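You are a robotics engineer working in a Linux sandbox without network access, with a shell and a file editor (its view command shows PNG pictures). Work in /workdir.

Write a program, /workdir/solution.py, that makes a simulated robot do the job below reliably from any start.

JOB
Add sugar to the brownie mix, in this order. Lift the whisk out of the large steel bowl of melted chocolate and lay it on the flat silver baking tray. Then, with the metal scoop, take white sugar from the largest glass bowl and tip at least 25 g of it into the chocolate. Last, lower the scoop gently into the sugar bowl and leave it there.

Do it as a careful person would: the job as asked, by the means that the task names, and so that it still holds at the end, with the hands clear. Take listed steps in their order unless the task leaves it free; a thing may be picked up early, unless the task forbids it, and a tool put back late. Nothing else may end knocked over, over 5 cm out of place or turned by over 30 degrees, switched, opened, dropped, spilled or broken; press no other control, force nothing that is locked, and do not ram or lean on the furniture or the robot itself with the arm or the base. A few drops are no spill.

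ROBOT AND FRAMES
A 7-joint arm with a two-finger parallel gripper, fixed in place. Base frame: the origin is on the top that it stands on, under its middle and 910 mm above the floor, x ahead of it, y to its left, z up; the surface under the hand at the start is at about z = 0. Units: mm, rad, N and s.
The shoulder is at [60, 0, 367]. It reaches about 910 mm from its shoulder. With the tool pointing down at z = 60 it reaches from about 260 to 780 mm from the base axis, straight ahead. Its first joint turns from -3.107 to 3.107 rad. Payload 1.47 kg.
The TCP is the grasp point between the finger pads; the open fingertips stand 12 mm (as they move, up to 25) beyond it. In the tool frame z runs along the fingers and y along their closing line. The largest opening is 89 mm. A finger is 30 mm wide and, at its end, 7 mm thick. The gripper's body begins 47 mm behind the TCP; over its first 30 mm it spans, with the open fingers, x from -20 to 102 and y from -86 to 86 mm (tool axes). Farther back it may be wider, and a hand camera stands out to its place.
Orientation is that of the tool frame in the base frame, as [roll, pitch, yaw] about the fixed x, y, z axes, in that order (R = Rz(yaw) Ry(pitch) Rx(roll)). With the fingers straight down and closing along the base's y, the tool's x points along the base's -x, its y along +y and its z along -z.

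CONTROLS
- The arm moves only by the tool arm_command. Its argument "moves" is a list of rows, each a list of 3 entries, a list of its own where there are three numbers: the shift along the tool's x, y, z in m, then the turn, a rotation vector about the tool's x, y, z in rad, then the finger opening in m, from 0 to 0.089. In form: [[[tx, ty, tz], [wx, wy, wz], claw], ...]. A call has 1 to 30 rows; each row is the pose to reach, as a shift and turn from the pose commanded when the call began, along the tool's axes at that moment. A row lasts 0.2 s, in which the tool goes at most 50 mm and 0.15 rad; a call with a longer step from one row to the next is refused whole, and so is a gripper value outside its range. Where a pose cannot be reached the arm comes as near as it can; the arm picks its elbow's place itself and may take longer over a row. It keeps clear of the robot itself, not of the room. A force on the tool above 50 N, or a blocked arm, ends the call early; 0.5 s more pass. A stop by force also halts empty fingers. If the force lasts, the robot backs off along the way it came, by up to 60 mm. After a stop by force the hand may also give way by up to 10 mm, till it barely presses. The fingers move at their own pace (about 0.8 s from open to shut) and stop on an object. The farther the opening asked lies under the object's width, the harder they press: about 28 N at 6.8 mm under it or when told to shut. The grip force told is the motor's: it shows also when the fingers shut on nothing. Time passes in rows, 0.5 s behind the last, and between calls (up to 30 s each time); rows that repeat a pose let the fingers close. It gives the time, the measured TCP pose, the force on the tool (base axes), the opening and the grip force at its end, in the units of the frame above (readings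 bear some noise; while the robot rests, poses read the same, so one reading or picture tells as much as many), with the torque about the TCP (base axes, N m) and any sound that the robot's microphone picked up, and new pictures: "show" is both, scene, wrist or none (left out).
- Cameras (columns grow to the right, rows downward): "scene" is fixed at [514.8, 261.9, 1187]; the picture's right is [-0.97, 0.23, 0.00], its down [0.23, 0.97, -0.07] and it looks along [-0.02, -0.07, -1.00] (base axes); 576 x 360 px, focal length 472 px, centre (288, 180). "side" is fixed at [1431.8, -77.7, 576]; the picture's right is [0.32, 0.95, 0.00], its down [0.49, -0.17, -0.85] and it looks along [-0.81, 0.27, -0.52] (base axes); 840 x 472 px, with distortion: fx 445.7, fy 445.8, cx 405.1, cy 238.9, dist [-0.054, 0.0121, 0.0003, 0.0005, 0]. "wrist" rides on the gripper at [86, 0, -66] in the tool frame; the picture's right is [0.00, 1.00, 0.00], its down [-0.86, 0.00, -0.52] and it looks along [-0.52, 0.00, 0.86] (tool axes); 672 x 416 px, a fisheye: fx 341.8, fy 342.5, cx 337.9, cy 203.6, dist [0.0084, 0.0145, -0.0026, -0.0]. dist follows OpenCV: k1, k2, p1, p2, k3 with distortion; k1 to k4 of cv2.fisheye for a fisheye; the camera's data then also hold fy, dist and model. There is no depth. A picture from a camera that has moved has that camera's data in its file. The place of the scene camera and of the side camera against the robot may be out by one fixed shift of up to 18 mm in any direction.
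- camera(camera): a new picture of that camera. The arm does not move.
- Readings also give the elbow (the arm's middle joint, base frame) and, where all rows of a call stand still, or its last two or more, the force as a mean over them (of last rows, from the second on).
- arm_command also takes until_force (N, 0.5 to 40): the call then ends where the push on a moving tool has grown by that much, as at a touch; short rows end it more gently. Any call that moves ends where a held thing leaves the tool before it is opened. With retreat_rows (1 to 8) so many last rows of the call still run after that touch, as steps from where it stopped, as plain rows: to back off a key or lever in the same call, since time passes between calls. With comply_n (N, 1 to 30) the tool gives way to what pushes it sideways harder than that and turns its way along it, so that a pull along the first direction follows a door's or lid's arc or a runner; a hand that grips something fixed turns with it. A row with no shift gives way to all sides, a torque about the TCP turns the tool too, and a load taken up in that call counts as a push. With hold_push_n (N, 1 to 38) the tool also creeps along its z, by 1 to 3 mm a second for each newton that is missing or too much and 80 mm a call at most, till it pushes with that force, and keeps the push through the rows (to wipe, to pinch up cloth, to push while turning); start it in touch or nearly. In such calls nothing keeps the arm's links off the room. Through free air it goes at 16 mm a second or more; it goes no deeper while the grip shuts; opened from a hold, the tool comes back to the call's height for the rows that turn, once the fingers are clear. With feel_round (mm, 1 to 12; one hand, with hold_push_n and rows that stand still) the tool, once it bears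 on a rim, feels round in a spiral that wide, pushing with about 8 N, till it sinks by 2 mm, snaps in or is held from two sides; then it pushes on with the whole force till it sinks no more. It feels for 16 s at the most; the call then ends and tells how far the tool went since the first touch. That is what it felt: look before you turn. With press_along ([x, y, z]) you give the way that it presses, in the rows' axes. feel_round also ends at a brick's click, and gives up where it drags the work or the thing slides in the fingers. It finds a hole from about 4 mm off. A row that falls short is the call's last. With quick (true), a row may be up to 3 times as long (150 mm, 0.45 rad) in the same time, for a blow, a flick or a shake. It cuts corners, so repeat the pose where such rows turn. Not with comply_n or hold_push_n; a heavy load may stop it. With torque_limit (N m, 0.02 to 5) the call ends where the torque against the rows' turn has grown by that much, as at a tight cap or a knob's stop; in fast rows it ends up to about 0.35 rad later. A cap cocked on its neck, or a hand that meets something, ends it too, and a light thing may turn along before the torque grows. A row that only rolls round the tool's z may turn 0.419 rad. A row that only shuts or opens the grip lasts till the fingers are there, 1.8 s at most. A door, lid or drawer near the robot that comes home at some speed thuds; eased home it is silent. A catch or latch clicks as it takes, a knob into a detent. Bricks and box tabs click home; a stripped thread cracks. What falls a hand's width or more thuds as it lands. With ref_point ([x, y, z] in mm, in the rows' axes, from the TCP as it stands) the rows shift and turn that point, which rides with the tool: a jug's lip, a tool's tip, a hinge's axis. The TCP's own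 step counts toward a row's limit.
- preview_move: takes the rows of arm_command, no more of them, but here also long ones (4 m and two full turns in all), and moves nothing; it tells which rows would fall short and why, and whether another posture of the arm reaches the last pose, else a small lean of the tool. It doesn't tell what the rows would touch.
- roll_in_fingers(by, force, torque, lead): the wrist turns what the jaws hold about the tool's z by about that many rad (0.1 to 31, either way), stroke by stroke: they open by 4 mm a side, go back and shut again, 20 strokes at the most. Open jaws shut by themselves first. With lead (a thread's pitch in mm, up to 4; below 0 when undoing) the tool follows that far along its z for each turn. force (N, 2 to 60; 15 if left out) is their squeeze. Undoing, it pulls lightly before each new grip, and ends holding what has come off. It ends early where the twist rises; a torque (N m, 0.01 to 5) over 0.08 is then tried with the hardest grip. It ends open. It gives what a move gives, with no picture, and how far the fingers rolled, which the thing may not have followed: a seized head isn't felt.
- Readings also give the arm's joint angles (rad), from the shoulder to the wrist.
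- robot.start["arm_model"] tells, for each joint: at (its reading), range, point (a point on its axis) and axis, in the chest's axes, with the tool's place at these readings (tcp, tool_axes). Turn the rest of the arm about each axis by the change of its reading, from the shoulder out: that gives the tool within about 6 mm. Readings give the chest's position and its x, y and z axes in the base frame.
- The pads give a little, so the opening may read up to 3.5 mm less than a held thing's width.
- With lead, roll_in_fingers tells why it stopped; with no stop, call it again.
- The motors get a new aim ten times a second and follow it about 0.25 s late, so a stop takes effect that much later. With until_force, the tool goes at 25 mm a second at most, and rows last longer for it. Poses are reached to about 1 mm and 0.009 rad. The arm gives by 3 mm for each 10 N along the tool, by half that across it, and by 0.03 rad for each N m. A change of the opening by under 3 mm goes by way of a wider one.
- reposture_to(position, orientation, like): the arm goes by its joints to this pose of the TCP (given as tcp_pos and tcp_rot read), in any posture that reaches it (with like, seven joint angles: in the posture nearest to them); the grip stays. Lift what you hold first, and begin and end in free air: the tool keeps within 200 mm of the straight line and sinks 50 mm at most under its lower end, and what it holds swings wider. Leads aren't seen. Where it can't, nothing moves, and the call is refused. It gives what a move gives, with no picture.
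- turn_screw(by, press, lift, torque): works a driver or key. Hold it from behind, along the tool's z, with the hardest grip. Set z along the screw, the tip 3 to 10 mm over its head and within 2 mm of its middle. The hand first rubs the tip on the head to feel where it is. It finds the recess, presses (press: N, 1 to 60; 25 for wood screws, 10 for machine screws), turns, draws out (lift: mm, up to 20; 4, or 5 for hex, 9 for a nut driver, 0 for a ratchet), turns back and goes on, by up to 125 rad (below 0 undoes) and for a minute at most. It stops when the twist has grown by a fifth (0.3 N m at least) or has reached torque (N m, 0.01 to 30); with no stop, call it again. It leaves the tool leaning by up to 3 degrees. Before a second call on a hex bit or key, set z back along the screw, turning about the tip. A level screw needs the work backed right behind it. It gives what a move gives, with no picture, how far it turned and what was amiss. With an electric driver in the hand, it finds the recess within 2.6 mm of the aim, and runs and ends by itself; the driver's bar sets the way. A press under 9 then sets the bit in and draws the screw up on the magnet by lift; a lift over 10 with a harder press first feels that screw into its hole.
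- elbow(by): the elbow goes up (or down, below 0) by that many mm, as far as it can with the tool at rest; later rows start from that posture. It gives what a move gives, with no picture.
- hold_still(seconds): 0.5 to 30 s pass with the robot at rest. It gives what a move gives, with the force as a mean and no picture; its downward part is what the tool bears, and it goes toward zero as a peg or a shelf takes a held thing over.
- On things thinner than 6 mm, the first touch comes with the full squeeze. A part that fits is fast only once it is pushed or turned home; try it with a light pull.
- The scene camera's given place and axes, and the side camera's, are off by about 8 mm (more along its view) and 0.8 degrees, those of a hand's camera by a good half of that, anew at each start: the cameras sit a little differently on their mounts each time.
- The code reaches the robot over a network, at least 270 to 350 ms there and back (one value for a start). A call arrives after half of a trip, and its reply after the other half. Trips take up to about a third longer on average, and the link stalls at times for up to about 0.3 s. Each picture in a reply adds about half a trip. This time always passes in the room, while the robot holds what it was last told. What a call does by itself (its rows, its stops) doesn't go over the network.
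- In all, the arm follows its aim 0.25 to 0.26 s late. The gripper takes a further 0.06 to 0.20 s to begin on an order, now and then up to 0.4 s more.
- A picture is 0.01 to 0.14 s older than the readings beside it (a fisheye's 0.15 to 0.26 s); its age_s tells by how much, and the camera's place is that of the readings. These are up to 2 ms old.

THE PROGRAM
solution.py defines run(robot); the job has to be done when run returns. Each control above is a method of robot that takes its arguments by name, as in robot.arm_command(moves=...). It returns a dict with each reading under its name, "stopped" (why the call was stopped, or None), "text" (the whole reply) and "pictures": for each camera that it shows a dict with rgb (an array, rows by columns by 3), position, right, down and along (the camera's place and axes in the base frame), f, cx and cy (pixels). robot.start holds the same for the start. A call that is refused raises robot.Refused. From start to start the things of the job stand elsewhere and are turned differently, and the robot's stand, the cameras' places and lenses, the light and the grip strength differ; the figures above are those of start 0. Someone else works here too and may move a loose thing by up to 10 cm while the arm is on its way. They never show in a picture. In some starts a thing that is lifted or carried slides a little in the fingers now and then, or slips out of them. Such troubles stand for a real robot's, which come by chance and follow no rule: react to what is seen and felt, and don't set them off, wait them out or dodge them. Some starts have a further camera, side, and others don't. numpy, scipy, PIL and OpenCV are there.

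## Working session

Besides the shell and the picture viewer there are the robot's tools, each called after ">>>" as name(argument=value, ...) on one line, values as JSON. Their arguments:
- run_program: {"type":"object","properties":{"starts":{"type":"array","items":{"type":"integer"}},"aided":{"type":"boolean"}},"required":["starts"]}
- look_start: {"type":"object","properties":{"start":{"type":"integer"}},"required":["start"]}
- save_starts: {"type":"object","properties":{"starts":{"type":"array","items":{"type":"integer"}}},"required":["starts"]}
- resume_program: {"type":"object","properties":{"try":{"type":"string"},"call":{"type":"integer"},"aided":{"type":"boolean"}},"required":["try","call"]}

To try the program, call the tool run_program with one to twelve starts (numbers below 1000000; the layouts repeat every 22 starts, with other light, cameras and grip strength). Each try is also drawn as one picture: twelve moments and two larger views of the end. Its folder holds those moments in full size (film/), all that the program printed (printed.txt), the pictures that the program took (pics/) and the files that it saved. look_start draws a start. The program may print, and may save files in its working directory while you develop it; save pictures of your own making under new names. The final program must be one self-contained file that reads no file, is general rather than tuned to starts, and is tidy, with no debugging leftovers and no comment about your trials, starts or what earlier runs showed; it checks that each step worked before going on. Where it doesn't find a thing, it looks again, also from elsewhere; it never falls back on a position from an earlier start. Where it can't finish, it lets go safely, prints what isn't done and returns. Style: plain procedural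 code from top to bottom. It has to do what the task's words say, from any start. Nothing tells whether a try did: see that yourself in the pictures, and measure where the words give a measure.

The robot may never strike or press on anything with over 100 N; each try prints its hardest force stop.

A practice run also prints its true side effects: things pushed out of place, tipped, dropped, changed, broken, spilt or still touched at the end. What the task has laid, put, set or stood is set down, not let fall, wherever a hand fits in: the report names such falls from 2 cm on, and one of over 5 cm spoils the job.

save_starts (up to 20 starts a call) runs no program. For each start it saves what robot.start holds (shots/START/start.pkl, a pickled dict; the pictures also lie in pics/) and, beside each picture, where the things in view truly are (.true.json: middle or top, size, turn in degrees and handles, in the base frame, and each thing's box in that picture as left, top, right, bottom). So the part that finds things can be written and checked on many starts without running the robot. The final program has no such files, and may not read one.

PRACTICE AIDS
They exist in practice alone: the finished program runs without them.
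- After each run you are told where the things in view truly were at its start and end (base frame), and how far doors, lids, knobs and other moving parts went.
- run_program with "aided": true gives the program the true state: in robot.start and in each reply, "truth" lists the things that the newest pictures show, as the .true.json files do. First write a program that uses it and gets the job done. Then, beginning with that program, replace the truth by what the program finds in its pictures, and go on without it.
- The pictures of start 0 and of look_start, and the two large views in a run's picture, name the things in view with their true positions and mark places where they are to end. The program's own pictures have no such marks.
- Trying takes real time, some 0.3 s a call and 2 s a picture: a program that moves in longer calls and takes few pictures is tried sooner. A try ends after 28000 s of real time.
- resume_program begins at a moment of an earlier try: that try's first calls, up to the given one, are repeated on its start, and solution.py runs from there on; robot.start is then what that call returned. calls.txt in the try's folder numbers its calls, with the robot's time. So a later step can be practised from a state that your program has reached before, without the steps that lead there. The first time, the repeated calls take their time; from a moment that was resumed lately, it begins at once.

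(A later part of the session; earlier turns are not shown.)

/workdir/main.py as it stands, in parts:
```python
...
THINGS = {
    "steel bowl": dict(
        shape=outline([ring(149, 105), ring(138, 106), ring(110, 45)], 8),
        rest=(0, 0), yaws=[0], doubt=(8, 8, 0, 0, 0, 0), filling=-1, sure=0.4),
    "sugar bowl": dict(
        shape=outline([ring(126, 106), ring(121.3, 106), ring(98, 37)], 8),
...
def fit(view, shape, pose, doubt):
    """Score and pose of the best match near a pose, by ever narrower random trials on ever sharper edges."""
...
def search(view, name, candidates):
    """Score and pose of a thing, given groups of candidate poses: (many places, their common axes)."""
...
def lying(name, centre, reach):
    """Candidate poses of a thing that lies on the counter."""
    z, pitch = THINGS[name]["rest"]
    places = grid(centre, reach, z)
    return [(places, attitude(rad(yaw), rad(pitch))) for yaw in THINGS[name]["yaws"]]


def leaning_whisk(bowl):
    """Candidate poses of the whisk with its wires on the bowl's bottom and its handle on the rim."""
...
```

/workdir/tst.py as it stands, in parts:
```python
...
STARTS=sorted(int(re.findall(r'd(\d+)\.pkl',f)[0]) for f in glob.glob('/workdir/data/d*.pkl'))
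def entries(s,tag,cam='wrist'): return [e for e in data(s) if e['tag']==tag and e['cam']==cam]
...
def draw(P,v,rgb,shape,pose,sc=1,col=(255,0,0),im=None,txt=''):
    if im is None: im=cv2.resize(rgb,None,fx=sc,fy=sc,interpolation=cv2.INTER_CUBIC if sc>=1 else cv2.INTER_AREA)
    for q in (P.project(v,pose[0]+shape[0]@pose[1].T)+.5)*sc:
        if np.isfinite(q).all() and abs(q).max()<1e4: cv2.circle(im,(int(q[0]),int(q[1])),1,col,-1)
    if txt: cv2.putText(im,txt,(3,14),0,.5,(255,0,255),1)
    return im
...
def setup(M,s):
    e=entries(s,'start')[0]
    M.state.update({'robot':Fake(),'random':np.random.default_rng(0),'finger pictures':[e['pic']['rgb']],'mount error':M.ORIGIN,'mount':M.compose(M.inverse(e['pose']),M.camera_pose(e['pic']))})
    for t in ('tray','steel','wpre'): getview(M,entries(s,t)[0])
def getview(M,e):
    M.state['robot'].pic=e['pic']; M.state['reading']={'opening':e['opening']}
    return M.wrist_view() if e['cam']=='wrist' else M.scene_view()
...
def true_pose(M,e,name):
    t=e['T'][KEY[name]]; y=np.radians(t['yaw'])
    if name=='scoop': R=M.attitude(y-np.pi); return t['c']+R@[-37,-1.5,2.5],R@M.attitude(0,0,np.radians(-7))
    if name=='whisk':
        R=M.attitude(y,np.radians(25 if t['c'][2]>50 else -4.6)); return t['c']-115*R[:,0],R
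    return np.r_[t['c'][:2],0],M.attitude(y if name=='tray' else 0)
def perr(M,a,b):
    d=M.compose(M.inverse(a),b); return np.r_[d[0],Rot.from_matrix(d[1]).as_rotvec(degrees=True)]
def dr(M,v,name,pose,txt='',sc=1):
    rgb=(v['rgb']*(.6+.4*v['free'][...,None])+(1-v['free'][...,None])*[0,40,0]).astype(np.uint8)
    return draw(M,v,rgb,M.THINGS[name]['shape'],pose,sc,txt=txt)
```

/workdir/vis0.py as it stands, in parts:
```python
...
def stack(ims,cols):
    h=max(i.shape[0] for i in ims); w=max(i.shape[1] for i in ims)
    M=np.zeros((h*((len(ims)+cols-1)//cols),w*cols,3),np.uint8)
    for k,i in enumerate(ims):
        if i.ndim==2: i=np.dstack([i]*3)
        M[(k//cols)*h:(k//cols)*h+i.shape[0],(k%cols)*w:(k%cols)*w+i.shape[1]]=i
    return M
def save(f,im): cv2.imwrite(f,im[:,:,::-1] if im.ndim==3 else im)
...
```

```bash
cd /workdir; cat base.py; echo ------------; cat e5.py; echo ------------; cat e4.py; echo -----------; cat tst.py; echo ----------; cat t7.py; echo; cat showd.py
```

```text
import numpy as np, cv2, json, pickle
from scipy.spatial.transform import Rotation as Rot
np.set_printoptions(precision=2,suppress=True,linewidth=170)
S={}
UP=np.array([0,0,1.])
def unit(v): v=np.asarray(v,float); return v/np.linalg.norm(v)
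def rot(axis,a): return Rot.from_rotvec(unit(axis)*a).as_matrix()
def heading(a): return np.array([np.cos(a),np.sin(a),0.])
def frame(x,z):
    z=unit(z); x=unit(x-z*(x@z)); return np.column_stack([x,np.cross(z,x),z])
def init(robot):
    S['robot']=robot; S['r']=robot.start; S['claw']=robot.start['opening'] if robot.start['opening']>85 else 0
    S['claw']=min(S['claw'],89)
    d=robot.start if 'arm_model' in robot.start else pickle.load(open('/workdir/shots/0/start.pkl','rb'))
    m=d['arm_model']; c=np.array(d['chest position'])
    ax=np.array(m['axis']); ax/=np.linalg.norm(ax,axis=1)[:,None]
    S['arm']=dict(at=np.array(m['at']),rng=np.array(m['range']),pt=np.array(m['point'])+c,ax=ax,p=np.array(m['tcp'])+c,R=np.array(m['tool_axes']).T)
def fk(q):
    a=S['arm']; R=np.eye(3); t=np.zeros(3); P=[];A=[]
    turns=Rot.from_rotvec(a['ax']*(q-a['at'])[:,None]).as_matrix()
    for Ri,pt,ax in zip(turns,a['pt'],a['ax']):
        P.append(R@pt+t); A.append(R@ax)
        t=t+R@(pt-Ri@pt); R=R@Ri
    return R@a['p']+t,R@a['R'],np.array(P),np.array(A)
def ik(p,R,seed,iters=80):
    q=np.array(seed,float); lo,hi=S['arm']['rng'].T
    for k in range(iters):
        pp,RR,P,A=fk(q)
        e=np.r_[(p-pp)/300,Rot.from_matrix(R@RR.T).as_rotvec()]
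        J=np.vstack([np.cross(A,pp-P).T/300,A.T])
        Ji=J.T@np.linalg.inv(J@J.T+1e-3*np.eye(6))
        pull=np.zeros(7); pull[2]=-.3*q[2]
        pull-=np.maximum(q-hi+.35,0)+np.minimum(q-lo-.35,0)
        dq=Ji@e+((np.eye(7)-Ji@J)@pull if k<iters-15 else 0)
        q=np.clip(q+dq/max(1,np.abs(dq).max()/.3),lo+.03,hi-.03)
    return q,np.linalg.norm(e)*300
def posture(p,R):
    best=None
    q1=np.arctan2(p[1],p[0]-60); d=q1-np.arctan2(R[1,0],R[0,0]); d=(d+np.pi)%(2*np.pi)-np.pi
    for q7 in (d,d-np.sign(d)*2*np.pi):
        if abs(q7)>3.8: continue
        q,e=ik(p,R,[q1,.2,0,2,0,1,np.clip(q7,-2.8,2.8)])
        c=e+abs(q[2])+.3*abs(q[6])
        if best is None or c<best[0]: best=(c,q,e)
    return best[1],best[2]
def pose():
    r=S['r']; return np.array(r['tcp_pos'],float),Rot.from_euler('xyz',r['tcp_rot']).as_matrix()
def log(tag):
    r=S['r']; print(tag,'t=%.1f'%r['clock'],np.array(r['tcp_pos']),'F',r['wrist_force'],'T',r['wrist_torque'],'op',r['opening'],r['grasp_force'],'q',np.array(r['joint angles']),r['stopped'],r.get('sound',''))
def repost(p,R):
    q,e=posture(p,R)
    S['r']=S['robot'].reposture_to(position=[float(v) for v in p],orientation=Rot.from_matrix(R).as_euler('xyz').tolist(),like=q.tolist())
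def move(way,step=40,turn=.12,claw=None,hold=0,**kw):
    if claw is not None: S['claw']=claw
    p,R=pose(); seq=[]
    for p1,R1 in way:
        w=Rot.from_matrix(R.T@R1).as_rotvec()
        n=max(1,int(np.ceil(max(np.linalg.norm(p1-p)/step,np.linalg.norm(w)/turn))))
        for i in range(1,n+1): seq.append((p+(p1-p)*i/n,R@Rot.from_rotvec(w*i/n).as_matrix()))
        p,R=p1,R1
    seq+=[seq[-1]]*hold
    while seq:
        n=min(30,int(3/turn))
        part,seq=seq[:n],seq[n:]
        p,R=pose()
        rows=[[(R.T@(a-p)/1000).tolist(),Rot.from_matrix(R.T@B).as_rotvec().tolist(),S['claw']/1000] for a,B in part]
        S['r']=S['robot'].arm_command(moves=rows,**kw)
        if S['r']['stopped']: return False
        p,R=pose()
        if np.linalg.norm(p-part[-1][0])>8: print('SHORT',S['r']['text']); return False
    return True
def grip(w,n=5):
    S['claw']=w
    S['r']=S['robot'].arm_command(moves=[[[0,0,0],[0,0,0],w/1000]]*n)
def pic(cam):
    r=S['robot'].camera(camera=cam); S['truth']=r.get('truth'); return r['pictures'][cam]
def still(t):
    S['r']=S['robot'].hold_still(seconds=t); return np.array(S['r']['wrist_force']),np.array(S['r']['wrist_torque'])
def thing(truth,name):
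    return [t for t in truth if t['name']==name][0]
CAM_P=np.array([86,0,-66.5]); CAM_A=unit([-.5173,0,.8558])
def view_pose(target,dist,along,xhint):
    along=unit(along); y=unit(np.cross(along,xhint))
    R=np.column_stack([np.cross(y,along),y,along])@rot([0,1,0],np.arcsin(.5173))
    return np.asarray(target,float)-along*dist-R@CAM_P,R
import re
def weigh(t):
    still(t); return np.array(S['r']['mean force'])
d=np.radians
def transit(p,R,z=300):
    p0,R0=pose()
    if p0[2]<z-5: move([(np.r_[p0[:2],z],R0)])
    repost(np.r_[p[:2],max(p[2],z)],R)
------------
import time
TIP=np.array([109,0,6.])
def spose(c,psi,u,z,th):
    R=rot(UP,psi)@rot([0,1,0],d(th))
    return np.r_[c[:2],0]+heading(psi)*u+UP*z-R@TIP,R
def hand(p,R):
    return p+R@S['gp'],R@S['gR']
def get(name): return S['T'].get(name)
NAMES={'steel balloon whisk':'whisk','baking sheet':'tray','flour scoop':'scoop','large glass bowl of sugar':'sugar','large steel mixing bowl':'steel'}
def note(truth):
    for t in truth or []:
        k=NAMES.get(t['name'])
        if k:
            t=dict(t); t['c']=np.array(t.get('centre',t.get('top')),float)
            if k in S['T'] and k not in S.get('held','') and np.linalg.norm(t['c']-S['T'][k]['c'])>4: print('   MOVED',k,S['T'][k]['c'],t['c'],S['T'][k]['yaw'],t['yaw'],t.get('tilt'),'tcp',pose()[0])
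            S['T'][k]=t
def snap(tag,cam='wrist'):
    r=S['robot'].camera(camera=cam); note(r.get('truth')); c=r['pictures'][cam]
    S['data'].append(dict(tag=tag,cam=cam,pic=c,T=dict(S['T']),seen=[t['name'] for t in r.get('truth')],pose=pose(),opening=S['r']['opening']))
def log(tag):
    r=S['r']; print(tag,'t=%.1f'%r['clock'],'real %.0f'%(time.time()-S['t0']),np.array(r['tcp_pos']),'F',r['wrist_force'],'op',r['opening'],r['grasp_force'],r['stopped'] or '',r.get('sound',''))
def look_down(c,h):
    rho=np.arctan2(c[1],c[0]-60); far=max(0,np.hypot(c[0]-60,c[1])-740)
    v=-UP*h+heading(rho)*far
    p,R=view_pose(np.r_[c[:2],0],np.linalg.norm(v),v,heading(rho)); transit(p,R,260)
def run(robot):
    init(robot); S['t0']=time.time(); S['T']={}; S['data']=[]; note(robot.start['truth'])
    for cam in ('scene','wrist'): S['data'].append(dict(tag='start',cam=cam,pic=robot.start['pictures'][cam],T=dict(S['T']),pose=pose(),opening=89))
    try: flow(robot)
    finally: pickle.dump(S['data'],open('data.pkl','wb'))
def flow(robot):
    look_down(get('tray')['c'],480); snap('tray')
    look_down(get('steel')['c'],460); snap('steel'); log('looked')
    for k in range(3):
        w=get('whisk'); wh=w['c']; yaw=d(w['yaw'])
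        a=heading(yaw)*np.cos(d(25))-UP*np.sin(d(25))
        n=frame(-UP,a)[:,0]; z=rot(a,d(12))@n
        if z@heading(yaw-d(90))<0: z=rot(a,d(-12))@n
        lean=d(10); Rg=frame(a,z*np.cos(lean)+a*np.sin(lean)); g=wh-115*a-Rg[:,2]*8
        transit(g-Rg[:,2]*90,Rg,260); move([(g-Rg[:,2]*90,Rg)],claw=89); snap('wpre')
        if np.linalg.norm(get('whisk')['c']-wh)>5: continue
        move([(g,Rg)],step=5,until_force=5); log('at'); snap('wat')
        if np.linalg.norm(get('whisk')['c']-wh)<5: break
        move([(g-Rg[:,2]*90,Rg)])
    S['held']='whisk'
    grip(0,2); log('grip')
    p1,R1=pose(); loc_a=R1.T@a; loc_c=R1.T@(wh-p1)
    def inh():
        p,R=pose(); print('    whisk in hand',R.T@(get('whisk')['c']-p)-loc_c,S['r']['opening'])
    move([(g+[-25,5,130],Rg)],step=20); log('lift'); snap('wlift'); inh()
    def whand(c,ax):
        B=frame(ax,frame(-UP,ax)[:,0]); Bl=frame(loc_a,frame(np.array([0,0,1.]),loc_a)[:,0])
        Rr=B@Bl.T; return c-Rr@loc_c,Rr
    tr=get('tray')['c']
    ax=heading(d(26))*np.cos(d(4.6))+UP*np.sin(d(4.6))
    pe,Re=whand(tr+[0,0,25.5],ax); pm,Rm=whand(tr,heading(d(80)))
    move([((g+pe)/2*[.92,1,0]+[0,0,240],Rm),(pe+[-20,0,150],Re)],step=30,turn=.12); log('above'); snap('wtray'); snap('wtray','scene'); inh()
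    pe,Re=whand(get('tray')['c']+[0,0,25.5],ax)
    move([(pe+[0,0,25],Re)],step=25); inh()
    move([(pe-[0,0,15],Re)],step=3,until_force=2); log('down')
    grip(55,2)
    p,R=pose(); move([(p-R[:,2]*60,R)],step=20); S['claw']=89; move([(p-R[:,2]*150,R)]); 
    look_down(get('tray')['c'],480); snap('wlaid'); print(get('whisk')); S['held']=''
    look_down(np.array([440,0]),560); snap('survey')
    look_down(get('sugar')['c'],460); snap('sugar'); log('sugar')
    S['gR']=frame(heading(0),-UP); S['gp']=np.array([-37,0,27.5])
    for k in range(3):
        t=get('scoop'); sc=np.r_[t['c'][:2],0]; Rs=rot(UP,d(t['yaw']-180))
        p,R=hand(sc,Rs); back=-Rs[:,0]*12
        transit(p+UP*220+Rs[:,0]*62,R,220); snap('stop')
        move([(p+UP*110+back,R),(p+UP*50+back,R)],claw=38); snap('spre')
        if np.linalg.norm(get('scoop')['c']-t['c'])>5: continue
        move([(p+back,R)],step=5,until_force=5); log('down'); snap('sat')
        if np.linalg.norm(get('scoop')['c']-t['c'])<5: break
    S['held']='scoop'
    move([(p+back,R),(p+Rs[:,0]*6,R)],step=3,claw=24)
    grip(0,2); log('grip')
    def inhand():
        t=get('scoop'); p,R=pose()
        Rs=R@S['gR'].T; ps=p-Rs@S['gp']
        print('    scoop off',Rs.T@(t['c']-ps)-[0,0,20.5],'tilt',t['tilt'],'yaw',t['yaw'],'vs %.0f'%np.degrees(np.arctan2(-Rs[1,0],-Rs[0,0])),S['r']['opening'])
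    move([(p+UP*160,R)],step=25); snap('slift'); inhand()
    su=get('sugar')['c']; st=get('steel')['c']
    rho=np.arctan2(su[1],su[0]-60); side=-1 if S['r']['joint angles'][6]>0 else 1
    psi=rho+side*d(90)
    repost(*hand(*spose(su,psi,110,190,0))); snap('hsugar'); inhand(); log('hs')
    move([hand(*spose(su+heading(rho)*190,psi,170,200,0))]); snap('mid'); snap('mid','scene'); inhand()
    r2=np.arctan2(st[1],st[0]-60)
    move([hand(*spose(st-heading(r2)*45,r2+side*d(80),40,160,0))],step=30); snap('hsteel'); inhand(); log('hsteel')
------------
import time
TIP=np.array([109,0,6.])
def spose(c,psi,u,z,th):
    R=rot(UP,psi)@rot([0,1,0],d(th))
    return np.r_[c[:2],0]+heading(psi)*u+UP*z-R@TIP,R
def hand(p,R):
    return p+R@S['gp'],R@S['gR']
def get(name):
    L=[t for t in S['truth'] if name in t['name'] and 'centre' in t]
    return L[0] if L else None
def inhand():
    t=get('scoop'); p,R=pose()
    if t is None: return
    Rs=R@S['gR'].T; ps=p-Rs@S['gp']
    print('    scoop off',Rs.T@(np.array(t['centre'])-ps)-[0,0,20.5],'tilt',t['tilt'],'vs %.0f'%np.degrees(np.arccos(Rs[2,2])),'yaw',t['yaw'],'vs %.0f'%np.degrees(np.arctan2(-Rs[1,0],-Rs[0,0])), 'bowl',(get('sugar') or {}).get('centre'))
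def log(tag):
    r=S['r']; print(tag,'t=%.1f'%r['clock'],'real %.0f'%(time.time()-S['t0']),'F',r['wrist_force'],'T',r['wrist_torque'],'op',r['opening'],r['grasp_force'],r['stopped'] or '',r.get('sound',''))
def run(robot):
    init(robot); S['claw']=38; S['t0']=time.time()
    S['truth']=robot.start['truth']; su=np.array(get('sugar')['centre'],float)
    S['gR']=frame(heading(0),-UP); S['gp']=np.array([-37,0,27.5])
    for k in range(3):
        t=get('scoop'); sc=np.r_[t['centre'][:2],0]; Rs=rot(UP,d(t['yaw']-180))
        p,R=hand(sc,Rs); back=-Rs[:,0]*10
        if k==0: transit(p+UP*100+back,R,220)
        move([(p+UP*40+back,R)],claw=38); pic('wrist')
        move([(p+back,R)],step=5,until_force=5); log('down'); pic('wrist'); 
        if np.linalg.norm(np.array(get('scoop')['centre'])-t['centre'])<5: break
        move([(p+UP*80,R)])
    move([(p+back,R),(p+Rs[:,0]*6,R)],step=3,claw=24)
    grip(0,2); log('grip'); pic('wrist'); inhand()
    move([(p+UP*150,R)],step=20); pic('wrist'); inhand()
    rho=np.arctan2(su[1],su[0]-60)
    side=-1 if S['r']['joint angles'][6]>0 else 1
    psi=rho+side*d(90)
    way=lambda L,c=su,ps=psi:[hand(*spose(c,ps,*w)) for w in L]
    repost(*way([(30,190,0)])[0])
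    top=(95,150,-14)
    move(way([top]));  w0=weigh(15); print('empty',w0)
    A=[(-42,10,57),(0,9,42),(50,9,30),(68,13,26),(80,22,21),(92,36,13),(100,52,5),(104,72,0),(108,100,-8),top]
    B=[(-55,12,64),(-20,9,48),(15,8,37),(50,8,29),(72,14,24),(85,24,19),(96,37,11),(103,52,3),(107,72,-4),(112,100,-12),top]
    C=[(-42,10,57),(0,9,42),(35,9,33),(-10,30,42),(-25,9,50),(10,8,38)]+B[3:]
    for name,L,step in (('A',A,8),('B',B,8),('Bfast',B,20),('C',C,10)):
        move(way([(20,160,20),(L[0][0],130,L[0][2]),(L[0][0],55,L[0][2])]),step=25)
        k=len(L)-5
        move(way(L[:k]),step=step,turn=step*.007); log(name); pic('side')
        move(way(L[k:]),step=step,turn=step*.007); log(name); pic('wrist'); inhand()
        print(name,'full',weigh(8)-w0); pic('scene'); pic('side')
        move(way([(30,150,-10),(0,115,20),(-10,90,45),(-20,80,80)]),step=15,turn=.1,hold=3)
    move(way([(30,150,10),top]),step=25); print('after',weigh(8)-w0); pic('scene'); pic('wrist'); inhand()
-----------
import pickle,numpy as np,cv2,glob,re
from vis0 import stack,save,plane_view,truth as shot_truth,shot
np.set_printoptions(precision=1,suppress=True,linewidth=170)
_D={}
def data(s):
    if s not in _D: _D[s]=pickle.load(open(f'/workdir/data/d{s}.pkl','rb'))
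    return _D[s]
STARTS=sorted(int(re.findall(r'd(\d+)\.pkl',f)[0]) for f in glob.glob('/workdir/data/d*.pkl'))
def entries(s,tag,cam='wrist'): return [e for e in data(s) if e['tag']==tag and e['cam']==cam]
from scipy.spatial.transform import Rotation as Rot
MOUNT=pickle.load(open('/workdir/data/mount.pkl','rb'))
def true_view(P,s,e):
    v=P.make_view(e['pic'])
    if e['cam']=='wrist':
        x=MOUNT[s]; v['at']=v['at']+v['axes']@x[:3]; v['axes']=v['axes']@Rot.from_rotvec(np.radians(x[3:])).as_matrix()
    return v
def as_pic(v,e):
    k=dict(e['pic']); k.update(position=v['at'],right=v['axes'][:,0],down=v['axes'][:,1],along=v['axes'][:,2]); return k
def draw(P,v,rgb,shape,pose,sc=1,col=(255,0,0),im=None,txt=''):
    if im is None: im=cv2.resize(rgb,None,fx=sc,fy=sc,interpolation=cv2.INTER_CUBIC if sc>=1 else cv2.INTER_AREA)
    for q in (P.project(v,pose[0]+shape[0]@pose[1].T)+.5)*sc:
        if np.isfinite(q).all() and abs(q).max()<1e4: cv2.circle(im,(int(q[0]),int(q[1])),1,col,-1)
    if txt: cv2.putText(im,txt,(3,14),0,.5,(255,0,255),1)
    return im
class Fake:
    def camera(self,camera): return {'pictures':{camera:self.pic}}
def setup(M,s):
    e=entries(s,'start')[0]
    M.state.update({'robot':Fake(),'random':np.random.default_rng(0),'finger pictures':[e['pic']['rgb']],'mount error':M.ORIGIN,'mount':M.compose(M.inverse(e['pose']),M.camera_pose(e['pic']))})
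    for t in ('tray','steel','wpre'): getview(M,entries(s,t)[0])
def getview(M,e):
    M.state['robot'].pic=e['pic']; M.state['reading']={'opening':e['opening']}
    return M.wrist_view() if e['cam']=='wrist' else M.scene_view()
KEY={'steel bowl':'steel','sugar bowl':'sugar','tray':'tray','scoop':'scoop','whisk':'whisk'}
def true_pose(M,e,name):
    t=e['T'][KEY[name]]; y=np.radians(t['yaw'])
    if name=='scoop': R=M.attitude(y-np.pi); return t['c']+R@[-37,-1.5,2.5],R@M.attitude(0,0,np.radians(-7))
    if name=='whisk':
        R=M.attitude(y,np.radians(25 if t['c'][2]>50 else -4.6)); return t['c']-115*R[:,0],R
    return np.r_[t['c'][:2],0],M.attitude(y if name=='tray' else 0)
def perr(M,a,b):
    d=M.compose(M.inverse(a),b); return np.r_[d[0],Rot.from_matrix(d[1]).as_rotvec(degrees=True)]
def dr(M,v,name,pose,txt='',sc=1):
    rgb=(v['rgb']*(.6+.4*v['free'][...,None])+(1-v['free'][...,None])*[0,40,0]).astype(np.uint8)
    return draw(M,v,rgb,M.THINGS[name]['shape'],pose,sc,txt=txt)
----------
from tst import *
import main as M,time,sys
cases=[('tray','tray'),('tray','wlaid'),('steel bowl','steel'),('sugar bowl','sugar'),('scoop','survey'),('scoop','stop'),('whisk','steel'),('whisk','wlaid'),('steel bowl','sugar'),('sugar bowl','steel'),('tray','sugar'),('scoop','tray'),('whisk','sugar')]
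cases=[cases[int(i)] for i in sys.argv[1].split(',')]
out={c:[] for c in cases}; ims=[]
for s in STARTS:
    setup(M,s)
    for name,tag in cases:
        e=entries(s,tag)[0]; v=getview(M,e); T=true_pose(M,e,name); t0=time.time()
        if name=='whisk' and tag=='steel': cand=M.leaning_whisk(true_pose(M,e,'steel bowl')[0])
        else: cand=M.lying(name,v['pose'][0],300)
        sc,pose=M.search(v,name,cand); out[name,tag].append(np.r_[sc,perr(M,T,pose),time.time()-t0])
for c,o in out.items():
    o=np.array(o); good=np.linalg.norm(o[:,1:3],axis=1)<20
    print(c,'%.2fs'%o[:,-1].mean(),' '.join('%.2f%s'%(a,'' if g else '*') for a,g in zip(o[:,0],good)))
    if good.any(): print('    mean',o[good,1:7].mean(0),'std',o[good,1:7].std(0),'max',abs(o[good,1:7]).max(0))

import sys,pickle,numpy as np,cv2
from vis0 import *
out,cols,sc=sys.argv[1],int(sys.argv[2]),float(sys.argv[3]); starts=sys.argv[4].split(','); tags=sys.argv[5].split(',') if len(sys.argv)>5 else None
ims=[]
for s in starts:
    for e in pickle.load(open(f'data/d{s}.pkl','rb')):
        t=e['tag']+('' if e['cam']=='wrist' else '_'+e['cam'])
        if tags and t not in tags: continue
        im=cv2.resize(e['pic']['rgb'],None,fx=sc,fy=sc,interpolation=cv2.INTER_AREA if sc<1 else cv2.INTER_CUBIC); cv2.putText(im,f'{s} {t}',(3,14),0,.5,(255,0,0),1); ims.append(im)
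save(out,stack(ims,cols))
```

View /workdir/start0/pics/000_scene.png

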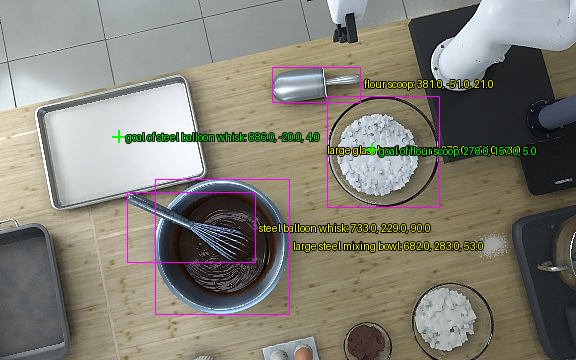

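```bash
cd /workdir; python showd.py a.png 3 0.8 5 steel,wpre,wat,wlift,wtray,stop,spre,sat,slift,hsugar,mid,hsteel; ls pics | head -30; cat vis0.py | head -40; ls runs
```

```text
a.png
b.png
m0.png
m1.png
scoops.png
import numpy as np, cv2, json
def loadpic(f):
    f=f.replace('.png','')
    d=json.load(open(f+'.json'))
    for k in ('position','right','down','along'): d[k]=np.array(d[k],float)
    d['rgb']=cv2.imread(f+'.png')[:,:,::-1].copy()
    return d
def project(c,P):
    v=(np.asarray(P,float)-c['position'])@np.column_stack([c['right'],c['down'],c['along']])
    x,y,z=v[...,0],v[...,1],v[...,2]
    k=c.get('dist',np.zeros(5))
    if c.get('model')=='fisheye':
        r=np.hypot(x,y)+1e-9; t=np.arctan2(r,z); t2=t*t
        s=t*(1+t2*(k[0]+t2*(k[1]+t2*(k[2]+t2*k[3]))))/r
        a,b=x*s,y*s
    else:
        a,b=x/z,y/z; r2=a*a+b*b; s=1+r2*(k[0]+r2*(k[1]+r2*k[4]))
        a,b=a*s+2*k[2]*a*b+k[3]*(r2+2*a*a),b*s+k[2]*(r2+2*b*b)+2*k[3]*a*b
    return np.stack([c['cx']+c['f']*a,c['cy']+c.get('fy',c['f'])*b],-1)
def plane_view(c,o,eu,ev,ur,vr,res,grid=10):
    u=np.arange(ur[0],ur[1],res); v=np.arange(vr[1],vr[0],-res)
    U,V=np.meshgrid(u,v); P=np.asarray(o,float)+U[...,None]*np.asarray(eu)+V[...,None]*np.asarray(ev)
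    px=project(c,P).astype(np.float32)
    im=cv2.remap(c['rgb'],px[...,0],px[...,1],cv2.INTER_CUBIC)
    if grid:
        ov=im.copy()
        for a in range(int(np.ceil(ur[0]/grid))*grid,int(ur[1]),grid):
            x=int(round((a-ur[0])/res)); cv2.line(ov,(x,0),(x,im.shape[0]),(255,0,0) if a%(5*grid)==0 else (0,255,0),1)
            if a%(5*grid)==0: cv2.putText(im,str(a),(x+2,12),0,.45,(255,255,0),1)
        for a in range(int(np.ceil(vr[0]/grid))*grid,int(vr[1]),grid):
            y=int(round((vr[1]-a)/res)); cv2.line(ov,(0,y),(im.shape[1],y),(255,0,0) if a%(5*grid)==0 else (0,255,0),1)
            if a%(5*grid)==0: cv2.putText(im,str(a),(2,y-2),0,.45,(255,255,0),1)
        im=cv2.addWeighted(im,.78,ov,.22,0)
    return im
def stack(ims,cols):
    h=max(i.shape[0] for i in ims); w=max(i.shape[1] for i in ims)
    M=np.zeros((h*((len(ims)+cols-1)//cols),w*cols,3),np.uint8)
    for k,i in enumerate(ims):
        if i.ndim==2: i=np.dstack([i]*3)
        M[(k//cols)*h:(k//cols)*h+i.shape[0],(k%cols)*w:(k%cols)*w+i.shape[1]]=i
003_start0
004_start0
005_start0
006_start1
006_start3
007_start3
008_start4
009_start1
009_start2
009_start3
009_start5
010_start0
010_start10
010_start11
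010_start12
010_start13
010_start14
010_start15
010_start4
010_start6
010_start7
010_start8
010_start9
011_start10
012_start10
013_start10
014_start10
```

View /workdir/pics/a.png

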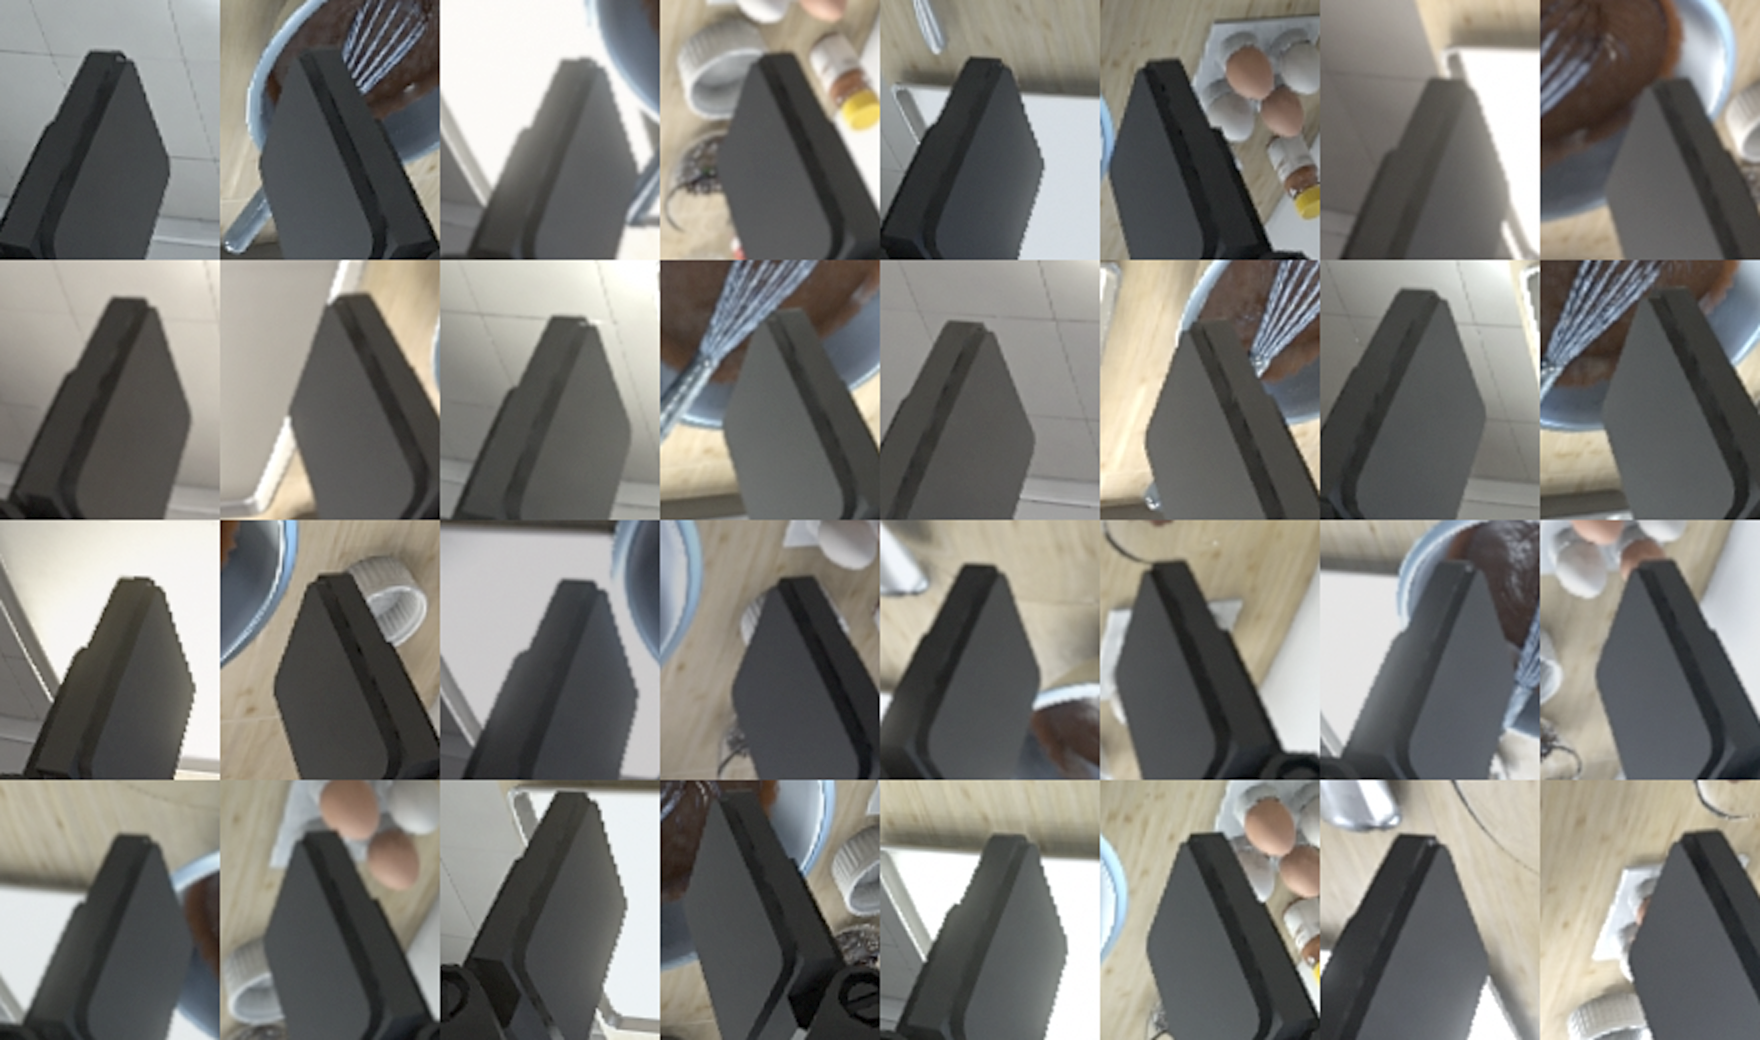

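```bash
cd /workdir; tail -8 vis0.py; ls -la pics a.png* /tmp/*.png 2>/dev/null | head -20
```

```text
def hd(a): return np.array([np.cos(np.radians(a)),np.sin(np.radians(a)),0])
import glob,pickle
def truth(s):
    t={}
    for f in glob.glob(f'/workdir/shots/{s}/pics/*.true.json'):
        for th in json.load(open(f))['things']: t[th['name']]=th
    return t
def shot(s,cam): return pickle.load(open(f'/workdir/shots/{s}/start.pkl','rb'))['pictures'][cam]
-rw-r--r-- 1 agent agent 3504656 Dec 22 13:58 /tmp/a.png
-rw-r--r-- 1 agent agent 2826890 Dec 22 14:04 a.png

pics:
total 12504
drwxr-xr-x 2 agent agent    4096 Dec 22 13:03 .
drwxr-xr-x 7 agent agent    4096 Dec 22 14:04 ..
-rw-r--r-- 1 agent agent 2323986 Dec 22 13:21 a.png
-rw-r--r-- 1 agent agent 2660046 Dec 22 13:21 b.png
-rw-r--r-- 1 agent agent 3239136 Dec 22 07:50 m0.png
-rw-r--r-- 1 agent agent 3221577 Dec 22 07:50 m1.png
-rw-r--r-- 1 agent agent 1342173 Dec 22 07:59 scoops.png
```

View /workdir/a.png

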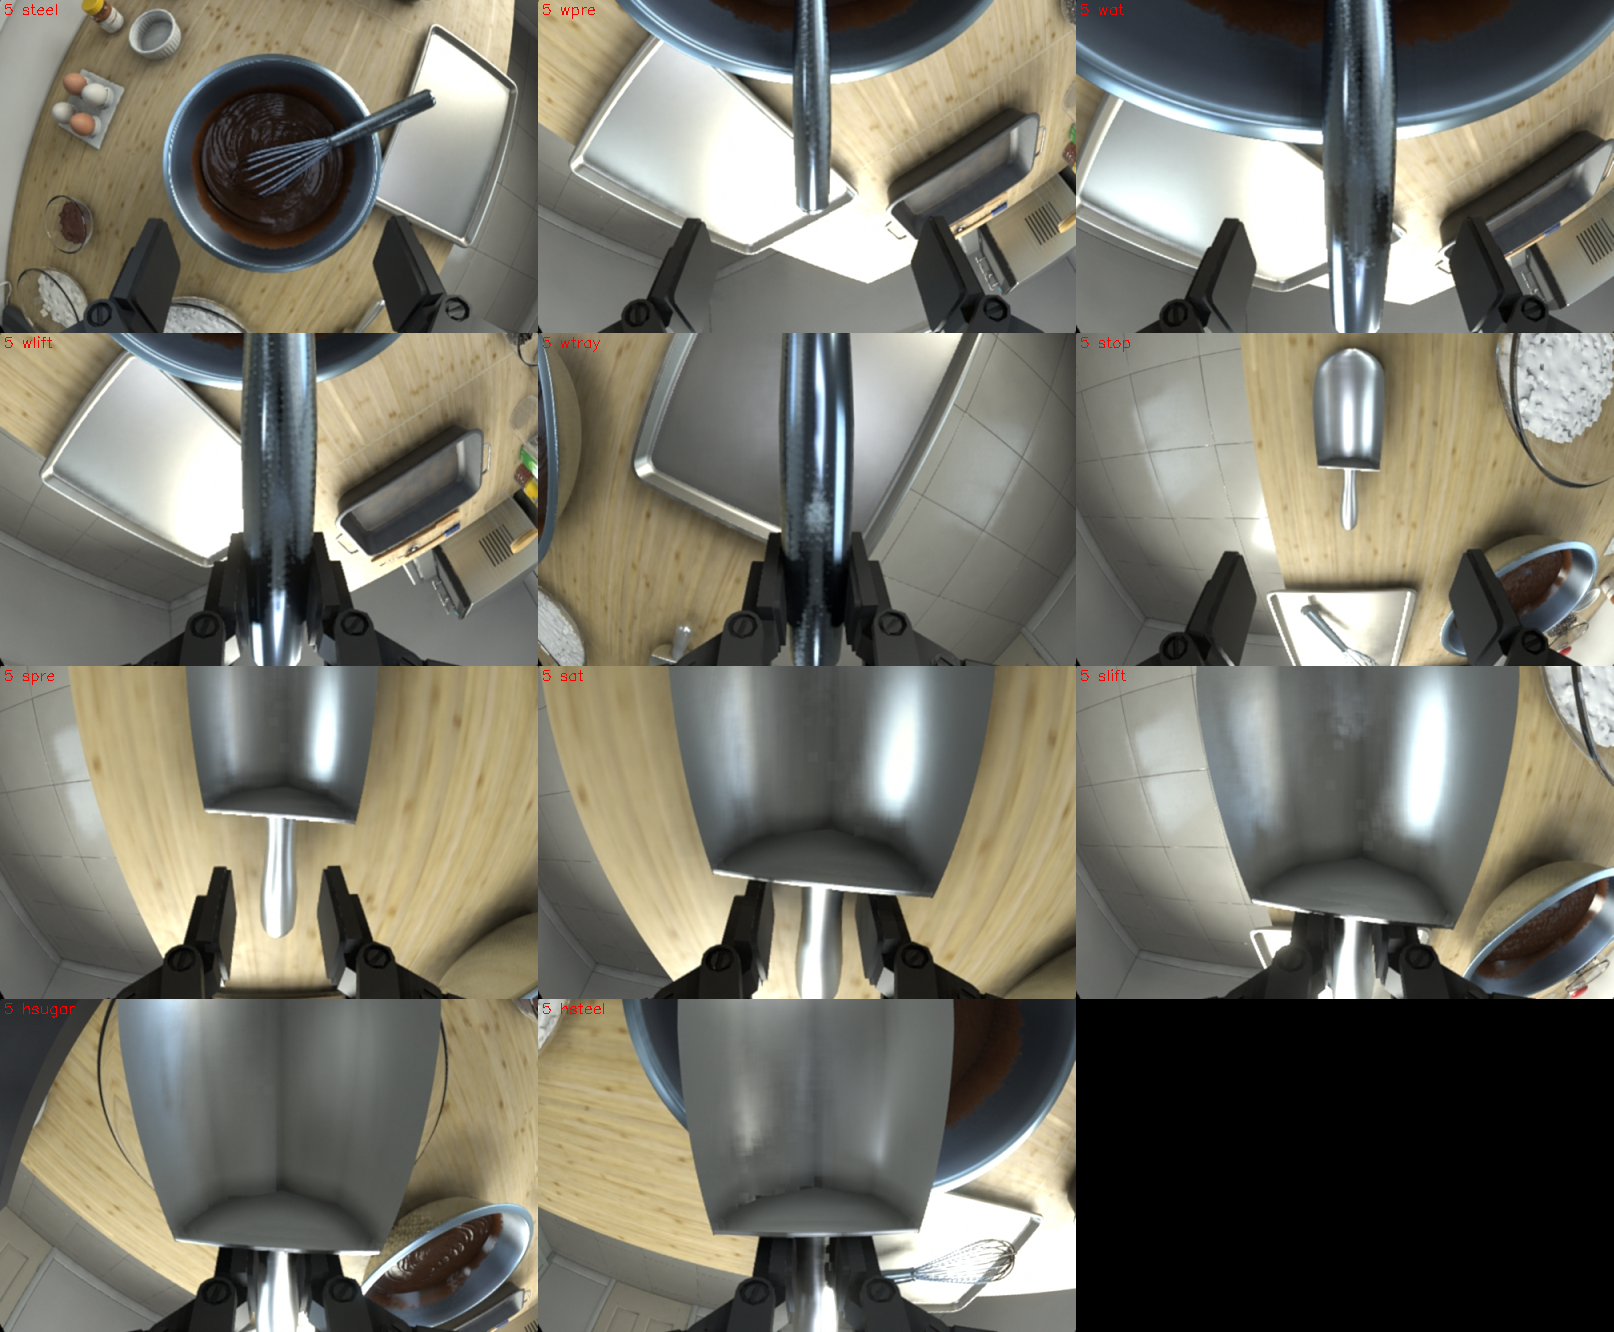

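```bash
cd /workdir; cat > t8.py <<'E'
from tst import *
import main as M,time,sys
ims=[]; A=[];B=[];C=[]
for s in STARTS:
    setup(M,s)
    e=entries(s,'steel')[0]; v=getview(M,e); T=true_pose(M,e,'whisk')
    sc,bowl=M.search(v,'steel bowl',M.lying('steel bowl',v['pose'][0],100))
    sc,pose=M.search(v,'whisk',M.leaning_whisk(bowl[0])); A.append(np.r_[sc,perr(M,T,pose)])
    if s<4:
        im=dr(M,v,'whisk',pose,sc=2); draw(M,v,None,M.THINGS['whisk']['shape'],T,2,(0,255,0),im); ims.append(im[100:500,500:1200])
    e=entries(s,'wpre')[0]; v=getview(M,e)
    sc,p2=M.fit(v,M.THINGS['whisk']['shape'],pose,(8,6,8,0,4,4)); B.append(np.r_[sc,perr(M,T,p2)])
    if s<4:
        im=dr(M,v,'whisk',p2,sc=1); draw(M,v,None,M.THINGS['whisk']['shape'],T,1,(0,255,0),im); ims.append(im)
    e=entries(s,'wat')[0]; v=getview(M,e)
    sc,p3=M.fit(v,M.THINGS['whisk']['shape'],p2,(0,4,4,0,3,3)); C.append(np.r_[sc,perr(M,T,p3)])
    if s<4:
        im=dr(M,v,'whisk',p3,sc=1); draw(M,v,None,M.THINGS['whisk']['shape'],T,1,(0,255,0),im); ims.append(im)
for X in (A,B,C):
    X=np.array(X); print(np.round(X[:,0],2).tolist()); print(X.mean(0),X.std(0),abs(X).max(0))
save('/tmp/a.png',stack(ims,3))
E
python t8.py
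```

```text
[0.73, 0.69, 0.7, 0.68, 0.69, 0.71, 0.68, 0.7, 0.69, 0.69, 0.72, 0.7, 0.69, 0.7, 0.69, 0.73]
[ 0.7  0.7  0.1 -6.4 -1.6 -4.7 -0.1] [0.  2.3 1.3 2.5 3.5 2.8 0.4] [0.7 4.8 2.7 9.7 8.9 7.7 0.8]
[0.76, 0.7, 0.69, 0.68, 0.68, 0.67, 0.72, 0.71, 0.7, 0.73, 0.7, 0.76, 0.7, 0.7, 0.74, 0.76]
[ 0.7 -5.2  0.2  4.6 -1.7 -5.6  1.5] [0.  1.9 0.6 2.  3.4 2.6 0.6] [ 0.8  7.8  1.   7.   8.9 10.2  2.6]
[0.69, 0.62, 0.71, 0.81, 0.73, 0.64, 0.82, 0.6, 0.77, 0.7, 0.75, 0.71, 0.78, 0.71, 0.76, 0.77]
[ 0.7 -5.1 -0.2  4.5 -1.7 -1.2  0.6] [0.1 1.9 0.5 1.3 3.4 2.7 0.8] [0.8 7.7 1.  6.8 8.9 6.  2. ]
```

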